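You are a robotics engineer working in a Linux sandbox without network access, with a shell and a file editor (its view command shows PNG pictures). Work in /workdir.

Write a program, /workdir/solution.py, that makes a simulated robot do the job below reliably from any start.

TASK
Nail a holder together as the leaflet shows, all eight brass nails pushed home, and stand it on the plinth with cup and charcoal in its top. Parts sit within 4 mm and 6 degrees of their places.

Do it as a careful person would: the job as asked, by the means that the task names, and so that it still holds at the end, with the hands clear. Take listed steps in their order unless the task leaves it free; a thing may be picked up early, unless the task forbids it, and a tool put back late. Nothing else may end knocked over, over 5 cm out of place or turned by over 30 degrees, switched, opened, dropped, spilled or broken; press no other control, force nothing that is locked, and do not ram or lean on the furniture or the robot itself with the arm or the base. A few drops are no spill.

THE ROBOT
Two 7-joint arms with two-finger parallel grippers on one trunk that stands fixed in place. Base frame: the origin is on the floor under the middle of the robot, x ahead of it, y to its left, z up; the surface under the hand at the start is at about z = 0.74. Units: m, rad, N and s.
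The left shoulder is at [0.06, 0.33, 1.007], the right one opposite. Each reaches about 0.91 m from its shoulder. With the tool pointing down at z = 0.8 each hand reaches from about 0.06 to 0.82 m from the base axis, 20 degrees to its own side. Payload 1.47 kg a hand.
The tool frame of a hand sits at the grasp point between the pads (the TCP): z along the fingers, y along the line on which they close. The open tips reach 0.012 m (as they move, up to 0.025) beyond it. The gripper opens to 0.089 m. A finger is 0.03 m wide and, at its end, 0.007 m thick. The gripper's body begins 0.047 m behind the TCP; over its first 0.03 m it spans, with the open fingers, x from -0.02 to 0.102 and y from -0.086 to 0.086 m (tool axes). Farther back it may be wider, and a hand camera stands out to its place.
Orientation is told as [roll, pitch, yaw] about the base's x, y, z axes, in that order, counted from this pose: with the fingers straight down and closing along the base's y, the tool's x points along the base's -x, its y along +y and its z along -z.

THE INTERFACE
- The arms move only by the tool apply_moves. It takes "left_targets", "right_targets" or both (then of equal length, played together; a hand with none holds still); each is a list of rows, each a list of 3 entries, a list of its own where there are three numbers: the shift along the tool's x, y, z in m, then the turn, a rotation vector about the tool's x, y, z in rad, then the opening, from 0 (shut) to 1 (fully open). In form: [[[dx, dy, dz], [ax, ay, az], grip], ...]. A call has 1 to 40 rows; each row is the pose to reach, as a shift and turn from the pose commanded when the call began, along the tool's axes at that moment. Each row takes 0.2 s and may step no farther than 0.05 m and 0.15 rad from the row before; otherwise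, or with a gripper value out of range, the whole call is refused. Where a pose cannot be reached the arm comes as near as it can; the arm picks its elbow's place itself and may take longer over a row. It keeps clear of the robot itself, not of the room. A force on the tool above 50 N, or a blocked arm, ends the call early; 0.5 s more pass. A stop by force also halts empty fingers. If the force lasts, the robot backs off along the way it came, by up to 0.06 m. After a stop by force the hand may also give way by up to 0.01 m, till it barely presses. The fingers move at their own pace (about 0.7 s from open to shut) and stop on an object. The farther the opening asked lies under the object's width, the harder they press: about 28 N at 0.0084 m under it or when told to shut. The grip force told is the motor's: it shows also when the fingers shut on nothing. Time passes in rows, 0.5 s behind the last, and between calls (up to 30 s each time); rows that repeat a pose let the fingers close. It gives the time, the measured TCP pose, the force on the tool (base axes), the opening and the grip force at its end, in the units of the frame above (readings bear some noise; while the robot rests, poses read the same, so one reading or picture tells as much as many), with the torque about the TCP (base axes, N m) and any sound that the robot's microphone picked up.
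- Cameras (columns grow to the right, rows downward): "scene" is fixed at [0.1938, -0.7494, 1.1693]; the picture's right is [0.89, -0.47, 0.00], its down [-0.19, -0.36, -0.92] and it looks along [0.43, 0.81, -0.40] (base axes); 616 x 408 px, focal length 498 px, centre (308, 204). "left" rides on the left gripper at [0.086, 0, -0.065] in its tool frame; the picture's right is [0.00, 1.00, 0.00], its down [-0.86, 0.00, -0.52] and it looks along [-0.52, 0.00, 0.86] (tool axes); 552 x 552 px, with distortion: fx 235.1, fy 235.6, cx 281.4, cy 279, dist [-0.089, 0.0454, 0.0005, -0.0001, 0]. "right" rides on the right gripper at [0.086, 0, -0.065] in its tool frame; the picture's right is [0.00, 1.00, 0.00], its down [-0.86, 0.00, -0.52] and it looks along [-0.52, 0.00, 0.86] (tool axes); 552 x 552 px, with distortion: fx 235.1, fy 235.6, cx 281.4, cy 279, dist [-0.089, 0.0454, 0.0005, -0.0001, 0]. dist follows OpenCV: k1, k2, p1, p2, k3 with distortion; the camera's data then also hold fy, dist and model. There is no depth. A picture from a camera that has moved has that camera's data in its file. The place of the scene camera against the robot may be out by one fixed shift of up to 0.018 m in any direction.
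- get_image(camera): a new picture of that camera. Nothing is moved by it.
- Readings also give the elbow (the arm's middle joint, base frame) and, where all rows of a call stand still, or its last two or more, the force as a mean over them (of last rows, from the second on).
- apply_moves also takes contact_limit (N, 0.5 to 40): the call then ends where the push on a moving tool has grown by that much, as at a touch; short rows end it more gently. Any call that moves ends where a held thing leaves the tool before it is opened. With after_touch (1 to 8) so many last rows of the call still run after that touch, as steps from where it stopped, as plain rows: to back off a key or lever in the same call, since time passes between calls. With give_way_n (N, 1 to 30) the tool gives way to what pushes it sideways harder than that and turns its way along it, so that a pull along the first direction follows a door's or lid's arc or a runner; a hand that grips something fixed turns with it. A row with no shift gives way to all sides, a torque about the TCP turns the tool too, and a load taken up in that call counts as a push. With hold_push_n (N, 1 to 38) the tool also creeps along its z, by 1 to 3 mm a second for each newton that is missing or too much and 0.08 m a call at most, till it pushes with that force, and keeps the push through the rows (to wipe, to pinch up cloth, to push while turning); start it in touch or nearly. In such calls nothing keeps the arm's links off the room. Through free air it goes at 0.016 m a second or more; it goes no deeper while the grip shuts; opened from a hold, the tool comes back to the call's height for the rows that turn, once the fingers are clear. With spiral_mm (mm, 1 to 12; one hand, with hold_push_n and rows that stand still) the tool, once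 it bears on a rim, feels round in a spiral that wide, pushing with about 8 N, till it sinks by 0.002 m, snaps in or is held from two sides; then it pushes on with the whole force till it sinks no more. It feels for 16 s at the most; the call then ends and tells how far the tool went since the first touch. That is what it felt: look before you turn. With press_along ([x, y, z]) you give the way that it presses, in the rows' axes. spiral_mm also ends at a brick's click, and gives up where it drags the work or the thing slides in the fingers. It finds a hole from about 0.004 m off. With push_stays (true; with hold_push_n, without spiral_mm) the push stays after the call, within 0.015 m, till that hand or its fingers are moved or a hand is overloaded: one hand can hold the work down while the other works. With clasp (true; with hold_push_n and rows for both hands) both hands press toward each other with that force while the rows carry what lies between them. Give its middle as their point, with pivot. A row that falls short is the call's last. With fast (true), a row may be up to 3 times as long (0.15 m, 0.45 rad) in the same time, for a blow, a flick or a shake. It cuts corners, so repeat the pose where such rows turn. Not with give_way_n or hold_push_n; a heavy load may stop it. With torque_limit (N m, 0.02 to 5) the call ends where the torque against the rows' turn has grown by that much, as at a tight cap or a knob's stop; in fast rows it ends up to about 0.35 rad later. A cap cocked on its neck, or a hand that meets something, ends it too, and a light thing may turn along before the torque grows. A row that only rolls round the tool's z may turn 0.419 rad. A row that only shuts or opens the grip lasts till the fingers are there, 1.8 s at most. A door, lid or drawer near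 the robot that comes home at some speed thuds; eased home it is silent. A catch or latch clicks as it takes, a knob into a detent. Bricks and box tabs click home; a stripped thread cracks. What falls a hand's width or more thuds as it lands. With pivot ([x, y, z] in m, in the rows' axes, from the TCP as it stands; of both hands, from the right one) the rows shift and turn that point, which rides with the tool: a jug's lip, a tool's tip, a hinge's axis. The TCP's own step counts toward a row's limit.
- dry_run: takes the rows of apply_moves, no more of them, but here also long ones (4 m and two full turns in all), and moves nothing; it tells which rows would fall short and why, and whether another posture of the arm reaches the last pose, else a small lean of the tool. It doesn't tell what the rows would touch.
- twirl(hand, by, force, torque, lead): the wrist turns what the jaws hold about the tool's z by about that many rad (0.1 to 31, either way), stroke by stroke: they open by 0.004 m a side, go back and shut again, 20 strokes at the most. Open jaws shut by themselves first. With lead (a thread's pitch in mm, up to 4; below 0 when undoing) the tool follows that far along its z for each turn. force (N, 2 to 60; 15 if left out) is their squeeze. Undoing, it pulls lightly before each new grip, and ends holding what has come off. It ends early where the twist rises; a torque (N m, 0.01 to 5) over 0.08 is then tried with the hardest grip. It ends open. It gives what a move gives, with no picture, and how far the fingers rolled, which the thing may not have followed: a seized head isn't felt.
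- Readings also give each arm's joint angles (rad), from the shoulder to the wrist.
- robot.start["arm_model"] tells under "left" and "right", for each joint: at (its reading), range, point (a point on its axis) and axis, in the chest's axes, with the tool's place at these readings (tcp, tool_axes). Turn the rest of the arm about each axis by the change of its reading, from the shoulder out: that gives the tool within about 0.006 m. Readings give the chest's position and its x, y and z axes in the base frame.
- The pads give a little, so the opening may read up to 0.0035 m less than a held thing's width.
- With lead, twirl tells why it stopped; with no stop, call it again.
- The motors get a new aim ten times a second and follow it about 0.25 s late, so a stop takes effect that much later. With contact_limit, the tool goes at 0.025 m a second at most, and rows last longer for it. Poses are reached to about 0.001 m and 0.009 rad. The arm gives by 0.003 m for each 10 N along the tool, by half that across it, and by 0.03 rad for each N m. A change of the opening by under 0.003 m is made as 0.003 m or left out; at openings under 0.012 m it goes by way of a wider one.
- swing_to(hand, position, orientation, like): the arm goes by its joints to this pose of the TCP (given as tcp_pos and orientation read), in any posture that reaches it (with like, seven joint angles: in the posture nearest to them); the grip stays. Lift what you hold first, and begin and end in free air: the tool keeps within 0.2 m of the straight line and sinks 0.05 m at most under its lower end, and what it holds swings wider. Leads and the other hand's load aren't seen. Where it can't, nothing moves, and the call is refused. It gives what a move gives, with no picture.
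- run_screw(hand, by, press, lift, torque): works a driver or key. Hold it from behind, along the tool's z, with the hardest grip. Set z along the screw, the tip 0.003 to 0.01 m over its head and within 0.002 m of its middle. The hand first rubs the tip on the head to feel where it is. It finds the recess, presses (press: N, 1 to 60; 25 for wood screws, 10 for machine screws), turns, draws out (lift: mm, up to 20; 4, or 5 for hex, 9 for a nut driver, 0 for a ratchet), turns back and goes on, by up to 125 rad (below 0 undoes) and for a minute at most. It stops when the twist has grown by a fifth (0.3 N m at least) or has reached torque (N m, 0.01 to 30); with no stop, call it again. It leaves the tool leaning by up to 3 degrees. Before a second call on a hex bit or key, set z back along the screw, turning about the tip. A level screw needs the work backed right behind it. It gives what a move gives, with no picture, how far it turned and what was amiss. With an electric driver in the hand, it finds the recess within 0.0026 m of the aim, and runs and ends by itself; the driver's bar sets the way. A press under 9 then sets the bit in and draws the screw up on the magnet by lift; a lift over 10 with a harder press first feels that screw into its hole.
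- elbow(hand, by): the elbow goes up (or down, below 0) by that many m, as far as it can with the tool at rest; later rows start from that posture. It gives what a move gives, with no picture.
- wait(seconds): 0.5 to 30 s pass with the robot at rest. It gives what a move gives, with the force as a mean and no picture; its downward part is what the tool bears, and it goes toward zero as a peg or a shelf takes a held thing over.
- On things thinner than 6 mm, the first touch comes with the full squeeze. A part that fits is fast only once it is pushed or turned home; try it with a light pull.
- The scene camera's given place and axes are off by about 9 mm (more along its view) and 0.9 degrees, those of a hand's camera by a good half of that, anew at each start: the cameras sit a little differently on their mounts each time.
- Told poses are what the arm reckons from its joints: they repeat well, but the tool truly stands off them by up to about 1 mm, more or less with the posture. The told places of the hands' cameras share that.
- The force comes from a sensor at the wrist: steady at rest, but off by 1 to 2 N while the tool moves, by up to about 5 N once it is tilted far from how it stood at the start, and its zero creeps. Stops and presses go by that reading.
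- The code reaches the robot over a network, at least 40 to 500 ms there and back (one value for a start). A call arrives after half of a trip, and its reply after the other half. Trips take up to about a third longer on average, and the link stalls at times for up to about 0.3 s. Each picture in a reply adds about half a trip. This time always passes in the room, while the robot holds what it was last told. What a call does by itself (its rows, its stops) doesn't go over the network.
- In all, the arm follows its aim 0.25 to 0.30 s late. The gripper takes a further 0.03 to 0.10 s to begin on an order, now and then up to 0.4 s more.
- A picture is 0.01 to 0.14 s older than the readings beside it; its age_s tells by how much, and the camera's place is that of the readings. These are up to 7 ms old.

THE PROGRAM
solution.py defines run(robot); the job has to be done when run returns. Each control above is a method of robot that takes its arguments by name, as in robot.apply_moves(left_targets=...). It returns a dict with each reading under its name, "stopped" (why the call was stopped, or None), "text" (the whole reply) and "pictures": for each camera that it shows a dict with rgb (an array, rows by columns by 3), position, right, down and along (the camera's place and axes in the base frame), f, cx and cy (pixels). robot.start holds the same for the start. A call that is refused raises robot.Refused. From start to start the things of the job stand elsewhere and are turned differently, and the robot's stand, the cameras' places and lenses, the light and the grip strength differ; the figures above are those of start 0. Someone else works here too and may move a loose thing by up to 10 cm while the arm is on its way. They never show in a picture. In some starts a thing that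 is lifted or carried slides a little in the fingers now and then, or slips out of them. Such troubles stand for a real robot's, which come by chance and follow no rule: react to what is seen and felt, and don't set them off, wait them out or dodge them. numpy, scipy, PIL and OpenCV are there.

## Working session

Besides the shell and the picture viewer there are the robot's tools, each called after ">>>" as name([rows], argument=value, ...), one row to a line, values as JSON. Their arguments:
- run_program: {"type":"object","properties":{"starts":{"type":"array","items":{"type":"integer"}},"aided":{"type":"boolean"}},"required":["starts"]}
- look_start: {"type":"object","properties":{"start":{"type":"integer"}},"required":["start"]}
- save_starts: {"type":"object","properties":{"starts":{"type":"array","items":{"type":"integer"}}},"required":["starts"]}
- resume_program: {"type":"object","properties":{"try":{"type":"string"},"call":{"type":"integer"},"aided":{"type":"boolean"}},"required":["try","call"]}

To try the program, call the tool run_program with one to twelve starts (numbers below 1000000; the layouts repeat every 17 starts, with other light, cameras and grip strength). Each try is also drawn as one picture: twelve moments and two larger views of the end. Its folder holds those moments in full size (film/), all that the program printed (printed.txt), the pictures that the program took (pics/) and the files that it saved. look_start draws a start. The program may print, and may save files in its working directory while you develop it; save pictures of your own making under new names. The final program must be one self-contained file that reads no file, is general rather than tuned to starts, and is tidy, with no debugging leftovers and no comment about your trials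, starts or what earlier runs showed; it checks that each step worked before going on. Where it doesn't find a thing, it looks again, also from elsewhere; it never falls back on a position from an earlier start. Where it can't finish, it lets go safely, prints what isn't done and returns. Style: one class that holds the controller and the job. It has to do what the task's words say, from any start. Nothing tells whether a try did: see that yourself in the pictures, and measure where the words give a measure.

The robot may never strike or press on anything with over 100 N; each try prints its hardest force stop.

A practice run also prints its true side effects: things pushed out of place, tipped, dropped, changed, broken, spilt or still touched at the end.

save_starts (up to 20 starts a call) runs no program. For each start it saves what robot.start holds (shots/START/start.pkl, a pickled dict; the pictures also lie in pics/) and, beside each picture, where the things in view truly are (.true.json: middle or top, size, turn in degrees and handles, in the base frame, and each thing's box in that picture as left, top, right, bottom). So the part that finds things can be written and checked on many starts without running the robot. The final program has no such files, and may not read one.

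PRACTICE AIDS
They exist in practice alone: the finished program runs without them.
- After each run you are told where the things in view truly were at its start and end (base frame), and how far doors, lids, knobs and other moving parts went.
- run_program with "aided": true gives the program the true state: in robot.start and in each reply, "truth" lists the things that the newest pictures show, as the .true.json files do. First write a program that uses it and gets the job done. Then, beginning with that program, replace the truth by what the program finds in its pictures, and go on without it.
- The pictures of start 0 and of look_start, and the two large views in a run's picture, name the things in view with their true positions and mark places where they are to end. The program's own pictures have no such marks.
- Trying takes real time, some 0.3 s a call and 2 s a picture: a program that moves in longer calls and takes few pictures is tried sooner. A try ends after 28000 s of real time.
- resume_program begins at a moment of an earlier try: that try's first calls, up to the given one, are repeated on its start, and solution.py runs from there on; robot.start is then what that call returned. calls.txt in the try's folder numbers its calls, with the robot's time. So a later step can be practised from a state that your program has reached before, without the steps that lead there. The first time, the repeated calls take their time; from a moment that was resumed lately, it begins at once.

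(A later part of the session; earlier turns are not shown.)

>>> run_program(starts=[87,104,121,80,97,73,90,71,76,81,84,74], aided=true)

```text
start 87: the program ran to its end; ended at 2128 s after 1051 calls; force stops 0; side effects: none; picture: runs/033_start87/film.png
truly, at the start (base frame, m): small plinth middle [0.564, -0.067, 0.76], turned -80.0 degrees; drilled side panel middle [0.412, 0.458, 0.78], turned -72.0 degrees; drilled side panel middle [0.366, 0.443, 0.78], turned -72.0 degrees; drilled keyhole panel middle [0.55, 0.413, 0.764], turned 180.0 degrees; drilled keyhole panel middle [0.55, 0.538, 0.764], turned 180.0 degrees; tin cup middle [0.633, -0.209, 0.76], turned 63.0 degrees; charcoal tablet middle [0.546, -0.2, 0.748], turned -102.0 degrees; brass dome nail middle [0.521, -0.263, 0.744], turned 100.0 degrees; brass dome nail middle [0.423, -0.254, 0.744], turned 9.0 degrees; brass dome nail middle [0.384, 0.086, 0.744], turned 111.0 degrees; brass dome nail middle [0.609, 0.011, 0.744], turned -12.0 degrees; brass dome nail middle [0.476, -0.147, 0.744], turned -92.0 degrees; brass dome nail middle [0.555, -0.15, 0.744], turned 74.0 degrees; brass dome nail middle [0.345, 0.03, 0.744], turned 135.0 degrees; nail block middle [0.412, -0.12, 0.746], turned -90.0 degrees; leaflet middle [0.753, 0.157, 0.873], turned -90.0 degrees
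truly, at the end (base frame, m): small plinth middle [0.565, -0.067, 0.76], turned -81.0 degrees; drilled side panel middle [0.602, -0.063, 0.835], turned -172.0 degrees; drilled side panel middle [0.528, -0.074, 0.835], turned 9.0 degrees; drilled keyhole panel middle [0.57, -0.1, 0.836], turned 99.0 degrees; drilled keyhole panel middle [0.56, -0.037, 0.836], turned -81.0 degrees; tin cup middle [0.565, -0.068, 0.884], turned 98.0 degrees; charcoal tablet middle [0.566, -0.068, 0.876], turned -150.0 degrees; brass dome nail middle [0.602, -0.089, 0.785], turned 7.0 degrees; brass dome nail middle [0.529, -0.107, 0.885], turned 8.0 degrees; brass dome nail middle [0.611, -0.094, 0.885], turned 10.0 degrees; brass dome nail middle [0.536, -0.099, 0.785], turned 8.0 degrees; slotted block middle [0.389, 0.45, 0.754], turned -72.0 degrees; nail block middle [0.412, -0.12, 0.746], turned -90.0 degrees; panel rest middle [0.55, 0.473, 0.75], turned -90.0 degrees; short slat middle [0.402, 0.81, 0.753], turned 0.0 degrees; brass thumb nut middle [0.53, 0.8, 0.747], turned -90.0 degrees
T#86 the left hand met something
T#163 the left hand missed the fallen nail 10
T#370 the right hand missed the fallen nail 13
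T#446 the nail 4 slipped out of the right hand
T#758 a nail is loose
The holder is nailed together and stands on the plinth with cup and charcoal.
real 4160 cpu 816

start 104: the program ran to its end; ended at 1672 s after 766 calls; force stops 0; side effects: none; picture: runs/033_start104/film.png
truly, at the start (base frame, m): small plinth middle [0.564, -0.067, 0.76], turned -80.0 degrees; drilled side panel middle [0.412, 0.458, 0.78], turned -72.0 degrees; drilled side panel middle [0.366, 0.443, 0.78], turned -72.0 degrees; drilled keyhole panel middle [0.55, 0.413, 0.764], turned 180.0 degrees; drilled keyhole panel middle [0.55, 0.538, 0.764], turned 180.0 degrees; tin cup middle [0.633, -0.209, 0.76], turned 63.0 degrees; charcoal tablet middle [0.546, -0.2, 0.748], turned -102.0 degrees; brass dome nail middle [0.521, -0.263, 0.744], turned 100.0 degrees; brass dome nail middle [0.423, -0.254, 0.744], turned 9.0 degrees; brass dome nail middle [0.384, 0.086, 0.744], turned 111.0 degrees; brass dome nail middle [0.476, -0.147, 0.744], turned -92.0 degrees; brass dome nail middle [0.345, 0.03, 0.744], turned 135.0 degrees; nail block middle [0.412, -0.12, 0.746], turned -90.0 degrees; slotted block middle [0.389, 0.451, 0.754], turned -72.0 degrees; leaflet middle [0.753, 0.157, 0.873], turned -90.0 degrees; panel rest middle [0.55, 0.473, 0.75], turned -90.0 degrees
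truly, at the end (base frame, m): small plinth middle [0.564, -0.067, 0.76], turned -80.0 degrees; drilled side panel middle [0.6, -0.061, 0.835], turned -170.0 degrees; drilled side panel middle [0.527, -0.074, 0.835], turned 10.0 degrees; drilled keyhole panel middle [0.569, -0.099, 0.836], turned 100.0 degrees; drilled keyhole panel middle [0.558, -0.036, 0.836], turned -80.0 degrees; tin cup middle [0.565, -0.067, 0.884], turned 100.0 degrees; charcoal tablet middle [0.565, -0.067, 0.876], turned -29.0 degrees; brass dome nail middle [0.61, -0.093, 0.885], turned 9.0 degrees; brass dome nail middle [0.536, -0.099, 0.785], turned 9.0 degrees; brass dome nail middle [0.601, -0.088, 0.785], turned 9.0 degrees; brass dome nail middle [0.529, -0.107, 0.885], turned 9.0 degrees; slotted block middle [0.389, 0.45, 0.754], turned -72.0 degrees; nail block middle [0.412, -0.12, 0.746], turned -90.0 degrees; panel rest middle [0.55, 0.473, 0.75], turned -90.0 degrees; short slat middle [0.402, 0.81, 0.753], turned 0.0 degrees
The holder is nailed together and stands on the plinth with cup and charcoal.
real 2942 cpu 336

start 121: the program ran to its end; ended at 1745 s after 855 calls; force stops 0; side effects: none; picture: runs/033_start121/film.png
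truly, at the start (base frame, m): small plinth middle [0.564, -0.067, 0.76], turned -80.0 degrees; drilled side panel middle [0.412, 0.458, 0.78], turned -72.0 degrees; drilled side panel middle [0.366, 0.443, 0.78], turned -72.0 degrees; drilled keyhole panel middle [0.55, 0.413, 0.764], turned 180.0 degrees; drilled keyhole panel middle [0.55, 0.538, 0.764], turned 180.0 degrees; tin cup middle [0.633, -0.209, 0.76], turned 63.0 degrees; charcoal tablet middle [0.546, -0.2, 0.748], turned -102.0 degrees; brass dome nail middle [0.521, -0.263, 0.744], turned 100.0 degrees; brass dome nail middle [0.423, -0.254, 0.744], turned 9.0 degrees; brass dome nail middle [0.384, 0.086, 0.744], turned 111.0 degrees; brass dome nail middle [0.609, 0.011, 0.744], turned -12.0 degrees; brass dome nail middle [0.476, -0.147, 0.744], turned -92.0 degrees; brass dome nail middle [0.555, -0.15, 0.744], turned 74.0 degrees; brass dome nail middle [0.345, 0.03, 0.744], turned 135.0 degrees; nail block middle [0.412, -0.12, 0.746], turned -90.0 degrees; slotted block middle [0.389, 0.451, 0.754], turned -72.0 degrees
truly, at the end (base frame, m): small plinth middle [0.537, -0.055, 0.76], turned -79.0 degrees; drilled side panel middle [0.575, -0.049, 0.835], turned -170.0 degrees; drilled side panel middle [0.502, -0.063, 0.835], turned 11.0 degrees; drilled keyhole panel middle [0.544, -0.087, 0.836], turned 101.0 degrees; drilled keyhole panel middle [0.533, -0.024, 0.836], turned -79.0 degrees; tin cup middle [0.539, -0.056, 0.884], turned 101.0 degrees; charcoal tablet middle [0.539, -0.056, 0.876], turned -160.0 degrees; brass dome nail middle [0.585, -0.08, 0.885], turned 10.0 degrees; brass dome nail middle [0.576, -0.076, 0.785], turned 12.0 degrees; brass dome nail middle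 [0.504, -0.096, 0.885], turned 10.0 degrees; brass dome nail middle [0.51, -0.088, 0.785], turned 12.0 degrees; slotted block middle [0.389, 0.45, 0.754], turned -72.0 degrees; nail block middle [0.412, -0.12, 0.746], turned -90.0 degrees; panel rest middle [0.55, 0.473, 0.75], turned -90.0 degrees; short slat middle [0.402, 0.81, 0.753], turned 0.0 degrees
T#85 the left hand missed the nail 6
T#120 the left hand met something
T#779 the plinth isn't where it was
The holder is nailed together and stands on the plinth with cup and charcoal.
real 3377 cpu 613

start 80: the program ran to its end; ended at 2412 s after 1067 calls; force stops 0; side effects: none; picture: runs/033_start80/film.png
truly, at the start (base frame, m): small plinth middle [0.742, -0.065, 0.76], turned 16.0 degrees; drilled side panel middle [0.61, 0.378, 0.78], turned -105.0 degrees; drilled side panel middle [0.564, 0.391, 0.78], turned -105.0 degrees; drilled keyhole panel middle [0.744, 0.429, 0.764], turned -172.0 degrees; drilled keyhole panel middle [0.727, 0.553, 0.764], turned -172.0 degrees; tin cup middle [0.9, -0.221, 0.76], turned 8.0 degrees; charcoal tablet middle [0.757, -0.245, 0.748], turned -87.0 degrees; slotted block middle [0.587, 0.384, 0.754], turned -105.0 degrees
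truly, at the end (base frame, m): small plinth middle [0.742, -0.065, 0.76], turned 16.0 degrees; drilled side panel middle [0.752, -0.1, 0.835], turned 107.0 degrees; drilled side panel middle [0.73, -0.029, 0.835], turned -73.0 degrees; drilled keyhole panel middle [0.71, -0.074, 0.836], turned 17.0 degrees; drilled keyhole panel middle [0.772, -0.056, 0.836], turned -163.0 degrees; tin cup middle [0.742, -0.065, 0.884], turned -162.0 degrees; charcoal tablet middle [0.743, -0.066, 0.876], turned -77.0 degrees; brass dome nail middle [0.722, -0.114, 0.885], turned 40.0 degrees; brass dome nail middle [0.706, -0.041, 0.785], turned -73.0 degrees; brass dome nail middle [0.698, -0.035, 0.885], turned -83.0 degrees; brass dome nail middle [0.725, -0.104, 0.785], turned -72.0 degrees; slotted block middle [0.587, 0.384, 0.754], turned -105.0 degrees; nail block middle [0.612, -0.12, 0.746], turned -90.0 degrees; panel rest middle [0.736, 0.488, 0.75], turned -82.0 degrees
T#99 the right hand missed the nail 8
T#509 the nail 1 isn't where it was
The holder is nailed together and stands on the plinth with cup and charcoal.
real 4065 cpu 652

start 97: the program ran to its end; ended at 1752 s after 900 calls; force stops 0; side effects: none; picture: runs/033_start97/film.png
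truly, at the start (base frame, m): small plinth middle [0.742, -0.065, 0.76], turned 16.0 degrees; drilled side panel middle [0.61, 0.378, 0.78], turned -105.0 degrees; drilled side panel middle [0.564, 0.391, 0.78], turned -105.0 degrees; drilled keyhole panel middle [0.744, 0.429, 0.764], turned -172.0 degrees; drilled keyhole panel middle [0.727, 0.553, 0.764], turned -172.0 degrees; tin cup middle [0.9, -0.221, 0.76], turned 8.0 degrees; charcoal tablet middle [0.757, -0.245, 0.748], turned -87.0 degrees; nail block middle [0.612, -0.12, 0.746], turned -90.0 degrees; slotted block middle [0.587, 0.384, 0.754], turned -105.0 degrees
truly, at the end (base frame, m): small plinth middle [0.741, -0.063, 0.76], turned 18.0 degrees; drilled side panel middle [0.73, -0.028, 0.835], turned -72.0 degrees; drilled side panel middle [0.754, -0.1, 0.835], turned 109.0 degrees; drilled keyhole panel middle [0.773, -0.054, 0.836], turned -162.0 degrees; drilled keyhole panel middle [0.712, -0.074, 0.836], turned 18.0 degrees; tin cup middle [0.744, -0.065, 0.884], turned 18.0 degrees; charcoal tablet middle [0.744, -0.064, 0.876], turned -98.0 degrees; brass dome nail middle [0.757, -0.023, 0.785], turned -71.0 degrees; brass dome nail middle [0.76, -0.014, 0.885], turned -43.0 degrees; brass dome nail middle [0.778, -0.087, 0.785], turned 107.0 degrees; slotted block middle [0.587, 0.384, 0.754], turned -105.0 degrees; nail block middle [0.612, -0.12, 0.746], turned -90.0 degrees; panel rest middle [0.736, 0.489, 0.75], turned -82.0 degrees
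truly, parts that move: light switch turns from -8 (shut) to 8 (open) degrees: 8 at the start, 8 to 8 on the way, 8 at the end
T#774 the holder doesn't come to rest where it should
T#810 the holder doesn't come to rest where it should
The holder is nailed together and stands on the plinth with cup and charcoal.
real 3427 cpu 491

start 73: the program ran to its end; ended at 1507 s after 703 calls; force stops 0; side effects: none; picture: runs/033_start73/film.png
truly, at the start (base frame, m): small plinth middle [0.504, -0.115, 0.76], turned 163.0 degrees; drilled side panel middle [0.352, 0.428, 0.78], turned -81.0 degrees; drilled side panel middle [0.304, 0.42, 0.78], turned -81.0 degrees; drilled keyhole panel middle [0.474, 0.342, 0.764], turned 180.0 degrees; drilled keyhole panel middle [0.475, 0.467, 0.764], turned 180.0 degrees; tin cup middle [0.49, -0.268, 0.76], turned -102.0 degrees; charcoal tablet middle [0.566, -0.285, 0.748], turned 1.0 degrees; brass dome nail middle [0.336, -0.018, 0.744], turned 91.0 degrees; brass dome nail middle [0.282, 0.126, 0.744], turned -56.0 degrees; brass dome nail middle [0.29, -0.113, 0.744], turned 168.0 degrees; brass dome nail middle [0.288, 0.015, 0.744], turned -150.0 degrees; brass dome nail middle [0.337, -0.073, 0.744], turned 64.0 degrees; brass dome nail middle [0.355, -0.322, 0.744], turned 171.0 degrees; brass dome nail middle [0.381, -0.108, 0.744], turned 59.0 degrees; leaflet middle [0.694, 0.096, 0.873], turned -92.0 degrees; nail block middle [0.36, -0.243, 0.746], turned -90.0 degrees
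truly, at the end (base frame, m): small plinth middle [0.504, -0.115, 0.76], turned 163.0 degrees; drilled side panel middle [0.494, -0.15, 0.835], turned 74.0 degrees; drilled side panel middle [0.515, -0.079, 0.835], turned -107.0 degrees; drilled keyhole panel middle [0.474, -0.105, 0.836], turned -16.0 degrees; drilled keyhole panel middle [0.535, -0.123, 0.836], turned 164.0 degrees; tin cup middle [0.504, -0.117, 0.884], turned -15.0 degrees; charcoal tablet middle [0.505, -0.117, 0.876], turned 110.0 degrees; brass dome nail middle [0.524, -0.163, 0.885], turned 74.0 degrees; brass dome nail middle [0.461, -0.145, 0.885], turned 73.0 degrees; brass dome nail middle [0.489, -0.075, 0.785], turned -107.0 degrees; brass dome nail middle [0.52, -0.154, 0.785], turned 73.0 degrees; brass dome nail middle [0.485, -0.065, 0.885], turned -103.0 degrees; brass dome nail middle [0.469, -0.139, 0.785], turned -106.0 degrees; nail block middle [0.36, -0.243, 0.746], turned -90.0 degrees; panel rest middle [0.475, 0.402, 0.75], turned -90.0 degrees; slotted block middle [0.328, 0.424, 0.754], turned -81.0 degrees
The holder is nailed together and stands on the plinth with cup and charcoal.
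real 2617 cpu 295

start 90: the program ran to its end; ended at 1384 s after 709 calls; force stops 0; side effects: none; picture: runs/033_start90/film.png
truly, at the start (base frame, m): small plinth middle [0.504, -0.115, 0.76], turned 163.0 degrees; drilled side panel middle [0.352, 0.428, 0.78], turned -81.0 degrees; drilled side panel middle [0.304, 0.42, 0.78], turned -81.0 degrees; drilled keyhole panel middle [0.474, 0.342, 0.764], turned 180.0 degrees; drilled keyhole panel middle [0.475, 0.467, 0.764], turned 180.0 degrees; tin cup middle [0.49, -0.268, 0.76], turned -102.0 degrees; charcoal tablet middle [0.566, -0.285, 0.748], turned 1.0 degrees; brass dome nail middle [0.336, -0.018, 0.744], turned 91.0 degrees; brass dome nail middle [0.282, 0.126, 0.744], turned -56.0 degrees; brass dome nail middle [0.29, -0.113, 0.744], turned 168.0 degrees; brass dome nail middle [0.288, 0.015, 0.744], turned -150.0 degrees; brass dome nail middle [0.337, -0.073, 0.744], turned 64.0 degrees; brass dome nail middle [0.355, -0.322, 0.744], turned 171.0 degrees; brass dome nail middle [0.381, -0.108, 0.744], turned 59.0 degrees; leaflet middle [0.694, 0.096, 0.873], turned -92.0 degrees; nail block middle [0.36, -0.243, 0.746], turned -90.0 degrees
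truly, at the end (base frame, m): small plinth middle [0.504, -0.115, 0.76], turned 163.0 degrees; drilled side panel middle [0.494, -0.149, 0.835], turned 73.0 degrees; drilled side panel middle [0.516, -0.078, 0.835], turned -107.0 degrees; drilled keyhole panel middle [0.474, -0.104, 0.836], turned -17.0 degrees; drilled keyhole panel middle [0.535, -0.123, 0.836], turned 163.0 degrees; tin cup middle [0.505, -0.113, 0.884], turned -17.0 degrees; charcoal tablet middle [0.505, -0.114, 0.876], turned -11.0 degrees; brass dome nail middle [0.548, -0.083, 0.885], turned 72.0 degrees; brass dome nail middle [0.461, -0.144, 0.885], turned 71.0 degrees; brass dome nail middle [0.489, -0.074, 0.785], turned -106.0 degrees; brass dome nail middle [0.52, -0.153, 0.785], turned 72.0 degrees; brass dome nail middle [0.47, -0.138, 0.785], turned -107.0 degrees; brass dome nail middle [0.486, -0.064, 0.885], turned -97.0 degrees; brass dome nail middle [0.54, -0.089, 0.785], turned 73.0 degrees; brass dome nail middle [0.524, -0.163, 0.885], turned 72.0 degrees; nail block middle [0.36, -0.243, 0.746], turned -90.0 degrees
The holder is nailed together and stands on the plinth with cup and charcoal.
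real 2565 cpu 277

start 71: the program ran to its end; ended at 1507 s after 777 calls; force stops 0; side effects: none; picture: runs/033_start71/film.png
truly, at the start (base frame, m): small plinth middle [0.663, -0.139, 0.76], turned 70.0 degrees; drilled side panel middle [0.515, 0.335, 0.78], turned -74.0 degrees; drilled side panel middle [0.469, 0.322, 0.78], turned -74.0 degrees; drilled keyhole panel middle [0.642, 0.291, 0.764], turned 179.0 degrees; drilled keyhole panel middle [0.644, 0.416, 0.764], turned 179.0 degrees; tin cup middle [0.669, -0.343, 0.76], turned 102.0 degrees; charcoal tablet middle [0.576, -0.337, 0.748], turned 176.0 degrees; brass dome nail middle [0.436, -0.114, 0.744], turned -171.0 degrees; brass dome nail middle [0.433, -0.318, 0.744], turned -173.0 degrees; brass dome nail middle [0.457, -0.171, 0.744], turned 82.0 degrees; brass dome nail middle [0.595, -0.278, 0.744], turned 109.0 degrees; brass dome nail middle [0.478, 0.081, 0.744], turned -156.0 degrees; brass dome nail middle [0.458, -0.213, 0.744], turned -114.0 degrees; brass dome nail middle [0.573, -0.115, 0.744], turned -175.0 degrees; leaflet middle [0.843, 0.084, 0.873], turned -91.0 degrees; slotted block middle [0.492, 0.329, 0.754], turned -74.0 degrees
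truly, at the end (base frame, m): small plinth middle [0.663, -0.139, 0.76], turned 70.0 degrees; drilled side panel middle [0.698, -0.152, 0.835], turned 161.0 degrees; drilled side panel middle [0.628, -0.128, 0.835], turned -19.0 degrees; drilled keyhole panel middle [0.653, -0.171, 0.836], turned 71.0 degrees; drilled keyhole panel middle [0.674, -0.11, 0.836], turned -109.0 degrees; tin cup middle [0.664, -0.141, 0.884], turned 69.0 degrees; charcoal tablet middle [0.663, -0.141, 0.876], turned 96.0 degrees; brass dome nail middle [0.703, -0.126, 0.785], turned 160.0 degrees; brass dome nail middle [0.713, -0.123, 0.885], turned -19.0 degrees; brass dome nail middle [0.691, -0.185, 0.885], turned 149.0 degrees; brass dome nail middle [0.686, -0.176, 0.785], turned -18.0 degrees; brass dome nail middle [0.635, -0.096, 0.885], turned 161.0 degrees; brass dome nail middle [0.613, -0.158, 0.885], turned 173.0 degrees; brass dome nail middle [0.64, -0.104, 0.785], turned 161.0 degrees; slotted block middle [0.491, 0.329, 0.754], turned -74.0 degrees; nail block middle [0.512, -0.22, 0.746], turned -90.0 degrees
The holder is nailed together and stands on the plinth with cup and charcoal.
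real 2579 cpu 281

start 76: the program ran to its end; ended at 1418 s after 769 calls; force stops 0; side effects: none; picture: runs/033_start76/film.png
truly, at the start (base frame, m): small plinth middle [0.579, -0.049, 0.76], turned 25.0 degrees; drilled side panel middle [0.454, 0.499, 0.78], turned -98.0 degrees; drilled side panel middle [0.406, 0.506, 0.78], turned -98.0 degrees; drilled keyhole panel middle [0.622, 0.491, 0.764], turned -167.0 degrees; drilled keyhole panel middle [0.595, 0.613, 0.764], turned -167.0 degrees; tin cup middle [0.48, -0.244, 0.76], turned 152.0 degrees; charcoal tablet middle [0.663, -0.2, 0.748], turned 134.0 degrees; brass dome nail middle [0.384, -0.089, 0.744], turned 168.0 degrees; brass dome nail middle [0.408, 0.142, 0.744], turned 91.0 degrees; brass dome nail middle [0.395, 0.179, 0.744], turned -130.0 degrees; brass dome nail middle [0.396, -0.149, 0.744], turned -124.0 degrees; brass dome nail middle [0.468, 0.156, 0.744], turned 64.0 degrees; nail block middle [0.462, -0.07, 0.746], turned -90.0 degrees; leaflet middle [0.786, 0.197, 0.873], turned -90.0 degrees; slotted block middle [0.43, 0.503, 0.754], turned -98.0 degrees
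truly, at the end (base frame, m): small plinth middle [0.579, -0.048, 0.76], turned 25.0 degrees; drilled side panel middle [0.595, -0.082, 0.835], turned 115.0 degrees; drilled side panel middle [0.562, -0.014, 0.835], turned -64.0 degrees; drilled keyhole panel middle [0.55, -0.062, 0.836], turned 25.0 degrees; drilled keyhole panel middle [0.608, -0.034, 0.836], turned -155.0 degrees; tin cup middle [0.579, -0.048, 0.884], turned -154.0 degrees; charcoal tablet middle [0.579, -0.047, 0.876], turned -79.0 degrees; brass dome nail middle [0.54, -0.029, 0.785], turned -66.0 degrees; brass dome nail middle [0.569, -0.089, 0.785], turned -66.0 degrees; brass dome nail middle [0.531, -0.024, 0.885], turned -64.0 degrees; slotted block middle [0.43, 0.503, 0.754], turned -98.0 degrees; nail block middle [0.462, -0.07, 0.746], turned -90.0 degrees; panel rest middle [0.609, 0.55, 0.75], turned -77.0 degrees; leaflet middle [0.786, 0.197, 0.873], turned -90.0 degrees
truly, parts that move: light switch turns from -8 (shut) to 8 (open) degrees: 8 at the start, 8 to 8 on the way, 8 at the end
T#93 the nail 5 isn't to be seen in the left hand
T#105 the right hand missed the nail 5
T#397 the right hand missed the nail 3
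T#695 the holder doesn't come to rest where it should
The holder is nailed together and stands on the plinth with cup and charcoal.
real 2674 cpu 302

start 81: the program ran to its end; ended at 1476 s after 776 calls; force stops 0; side effects: none; picture: runs/033_start81/film.png
truly, at the start (base frame, m): small plinth middle [0.615, -0.002, 0.76], turned -100.0 degrees; drilled side panel middle [0.464, 0.499, 0.78], turned -87.0 degrees; drilled side panel middle [0.416, 0.496, 0.78], turned -87.0 degrees; drilled keyhole panel middle [0.59, 0.445, 0.764], turned -178.0 degrees; drilled keyhole panel middle [0.586, 0.57, 0.764], turned -178.0 degrees; tin cup middle [0.614, -0.116, 0.76], turned -180.0 degrees; charcoal tablet middle [0.764, -0.184, 0.748], turned 31.0 degrees; brass dome nail middle [0.436, 0.034, 0.744], turned -126.0 degrees; brass dome nail middle [0.41, -0.071, 0.744], turned -61.0 degrees; brass dome nail middle [0.438, 0.164, 0.744], turned 141.0 degrees; brass dome nail middle [0.514, 0.049, 0.744], turned -73.0 degrees; brass dome nail middle [0.374, -0.158, 0.744], turned 139.0 degrees; nail block middle [0.462, -0.07, 0.746], turned -90.0 degrees; slotted block middle [0.44, 0.498, 0.754], turned -87.0 degrees; leaflet middle [0.79, 0.203, 0.873], turned -89.0 degrees
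truly, at the end (base frame, m): small plinth middle [0.615, -0.002, 0.76], turned -100.0 degrees; drilled side panel middle [0.576, 0.003, 0.835], turned -9.0 degrees; drilled side panel middle [0.651, -0.009, 0.835], turned 171.0 degrees; drilled keyhole panel middle [0.619, 0.029, 0.836], turned -99.0 degrees; drilled keyhole panel middle [0.609, -0.035, 0.836], turned 81.0 degrees; tin cup middle [0.613, -0.003, 0.884], turned -99.0 degrees; charcoal tablet middle [0.614, -0.003, 0.876], turned 108.0 degrees; brass dome nail middle [0.66, 0.022, 0.885], turned 160.0 degrees; brass dome nail middle [0.585, 0.029, 0.785], turned 47.0 degrees; brass dome nail middle [0.651, 0.018, 0.785], turned -62.0 degrees; brass dome nail middle [0.578, 0.036, 0.885], turned 2.0 degrees; slotted block middle [0.44, 0.498, 0.754], turned -87.0 degrees; nail block middle [0.462, -0.07, 0.746], turned -90.0 degrees; panel rest middle [0.588, 0.505, 0.75], turned -88.0 degrees; leaflet middle [0.79, 0.203, 0.873], turned -89.0 degrees
T#522 the right hand missed the nail 5
The holder is nailed together and stands on the plinth with cup and charcoal.
real 2641 cpu 270

start 84: the program ran to its end; ended at 1532 s after 794 calls; force stops 0; side effects: none; picture: runs/033_start84/film.png
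truly, at the start (base frame, m): small plinth middle [0.572, -0.371, 0.76], turned 79.0 degrees; drilled side panel middle [0.51, 0.314, 0.78], turned -79.0 degrees; drilled side panel middle [0.463, 0.305, 0.78], turned -79.0 degrees; drilled keyhole panel middle [0.709, 0.321, 0.764], turned -180.0 degrees; drilled keyhole panel middle [0.708, 0.446, 0.764], turned -180.0 degrees; tin cup middle [0.757, -0.342, 0.76], turned -25.0 degrees; charcoal tablet middle [0.465, -0.074, 0.748], turned -33.0 degrees; brass dome nail middle [0.48, 0.189, 0.744], turned -100.0 degrees; brass dome nail middle [0.6, -0.28, 0.744], turned 175.0 degrees; brass dome nail middle [0.474, 0.014, 0.744], turned 59.0 degrees; brass dome nail middle [0.426, -0.125, 0.744], turned 163.0 degrees; brass dome nail middle [0.433, -0.274, 0.744], turned -73.0 degrees; nail block middle [0.512, -0.22, 0.746], turned -90.0 degrees; slotted block middle [0.487, 0.31, 0.754], turned -79.0 degrees; leaflet middle [0.837, 0.046, 0.873], turned -91.0 degrees
truly, at the end (base frame, m): small plinth middle [0.572, -0.371, 0.76], turned 79.0 degrees; drilled side panel middle [0.609, -0.379, 0.835], turned 170.0 degrees; drilled side panel middle [0.535, -0.366, 0.835], turned -10.0 degrees; drilled keyhole panel middle [0.566, -0.404, 0.836], turned 80.0 degrees; drilled keyhole panel middle [0.578, -0.341, 0.836], turned -100.0 degrees; tin cup middle [0.573, -0.372, 0.884], turned -101.0 degrees; charcoal tablet middle [0.573, -0.372, 0.876], turned -97.0 degrees; brass dome nail middle [0.619, -0.348, 0.885], turned 170.0 degrees; brass dome nail middle [0.61, -0.352, 0.785], turned -10.0 degrees; brass dome nail middle [0.534, -0.392, 0.785], turned 169.0 degrees; brass dome nail middle [0.6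, -0.404, 0.785], turned 170.0 degrees; brass dome nail middle [0.607, -0.412, 0.885], turned -108.0 degrees; brass dome nail middle [0.537, -0.333, 0.885], turned -10.0 degrees; brass dome nail middle [0.544, -0.34, 0.785], turned -112.0 degrees; brass dome nail middle [0.525, -0.397, 0.885], turned 158.0 degrees; slotted block middle [0.486, 0.31, 0.754], turned -79.0 degrees
T#136 the fallen nail 9 isn't to be seen in the left hand
T#325 the nail 5 isn't where it was
The holder is nailed together and stands on the plinth with cup and charcoal.
real 2705 cpu 293

start 74: the program ran to its end; ended at 1462 s after 703 calls; force stops 0; side effects: none; picture: runs/033_start74/film.png
truly, at the start (base frame, m): small plinth middle [0.435, -0.163, 0.76], turned -102.0 degrees; drilled side panel middle [0.301, 0.376, 0.78], turned -105.0 degrees; drilled side panel middle [0.255, 0.388, 0.78], turned -105.0 degrees; drilled keyhole panel middle [0.439, 0.306, 0.764], turned -180.0 degrees; drilled keyhole panel middle [0.438, 0.431, 0.764], turned -180.0 degrees; tin cup middle [0.443, -0.294, 0.76], turned -149.0 degrees; charcoal tablet middle [0.274, -0.036, 0.748], turned -171.0 degrees; brass dome nail middle [0.229, -0.036, 0.744], turned 139.0 degrees; brass dome nail middle [0.28, -0.381, 0.744], turned 114.0 degrees; brass dome nail middle [0.619, -0.268, 0.744], turned 135.0 degrees; brass dome nail middle [0.315, -0.332, 0.744], turned 86.0 degrees; brass dome nail middle [0.247, 0.079, 0.744], turned -152.0 degrees; brass dome nail middle [0.264, 0.039, 0.744], turned 52.0 degrees; brass dome nail middle [0.299, -0.119, 0.744], turned 6.0 degrees; brass dome nail middle [0.366, -0.433, 0.744], turned -115.0 degrees; leaflet middle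 [0.648, 0.046, 0.873], turned -91.0 degrees
truly, at the end (base frame, m): small plinth middle [0.435, -0.163, 0.76], turned -102.0 degrees; drilled side panel middle [0.533, -0.278, 0.786], turned 177.0 degrees; drilled side panel middle [0.531, -0.204, 0.786], turned -174.0 degrees; drilled keyhole panel middle [0.534, -0.241, 0.818], turned -179.0 degrees; drilled keyhole panel middle [0.53, -0.241, 0.754], turned -179.0 degrees; tin cup middle [0.441, -0.292, 0.772], turned -148.0 degrees; charcoal tablet middle [0.269, -0.096, 0.748], turned 174.0 degrees; brass dome nail middle [0.583, -0.199, 0.816], turned -71.0 degrees; brass dome nail middle [0.584, -0.281, 0.816], turned -76.0 degrees; brass dome nail middle [0.483, -0.209, 0.815], turned -59.0 degrees; brass dome nail middle [0.484, -0.275, 0.815], turned -72.0 degrees; panel rest middle [0.439, 0.366, 0.75], turned -90.0 degrees; nail block middle [0.312, -0.22, 0.746], turned -90.0 degrees; slotted block middle [0.278, 0.382, 0.754], turned -104.0 degrees; leaflet middle [0.648, 0.046, 0.873], turned -91.0 degrees; light switch middle [0.733, -0.5, 1.15], turned to 8.0 degrees (shut -8.0, open 8.0)
truly, parts that move: light switch turns from -8 (shut) to 8 (open) degrees: 8 at the start, 8 to 8 on the way, 8 at the end
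T#218 the right hand missed the nail 7
T#456 the right hand missed the nail 8
T#647 the plinth isn't where it was
T#666 the holder isn't to be seen in the right hand
T#670 the holder isn't to be seen in the right hand
T#674 the holder isn't to be seen in the right hand
T#678 the holder isn't to be seen in the right hand
T#684 the holder isn't to be seen in the right hand
T#688 the holder isn't to be seen in the right hand
T#692 the holder isn't to be seen in the right hand
Stopped because the holder isn't to be seen in the right hand. Not done: stand the holder on the plinth; hang the cup in the holder; lay the charcoal in the cup
real 3107 cpu 359
```

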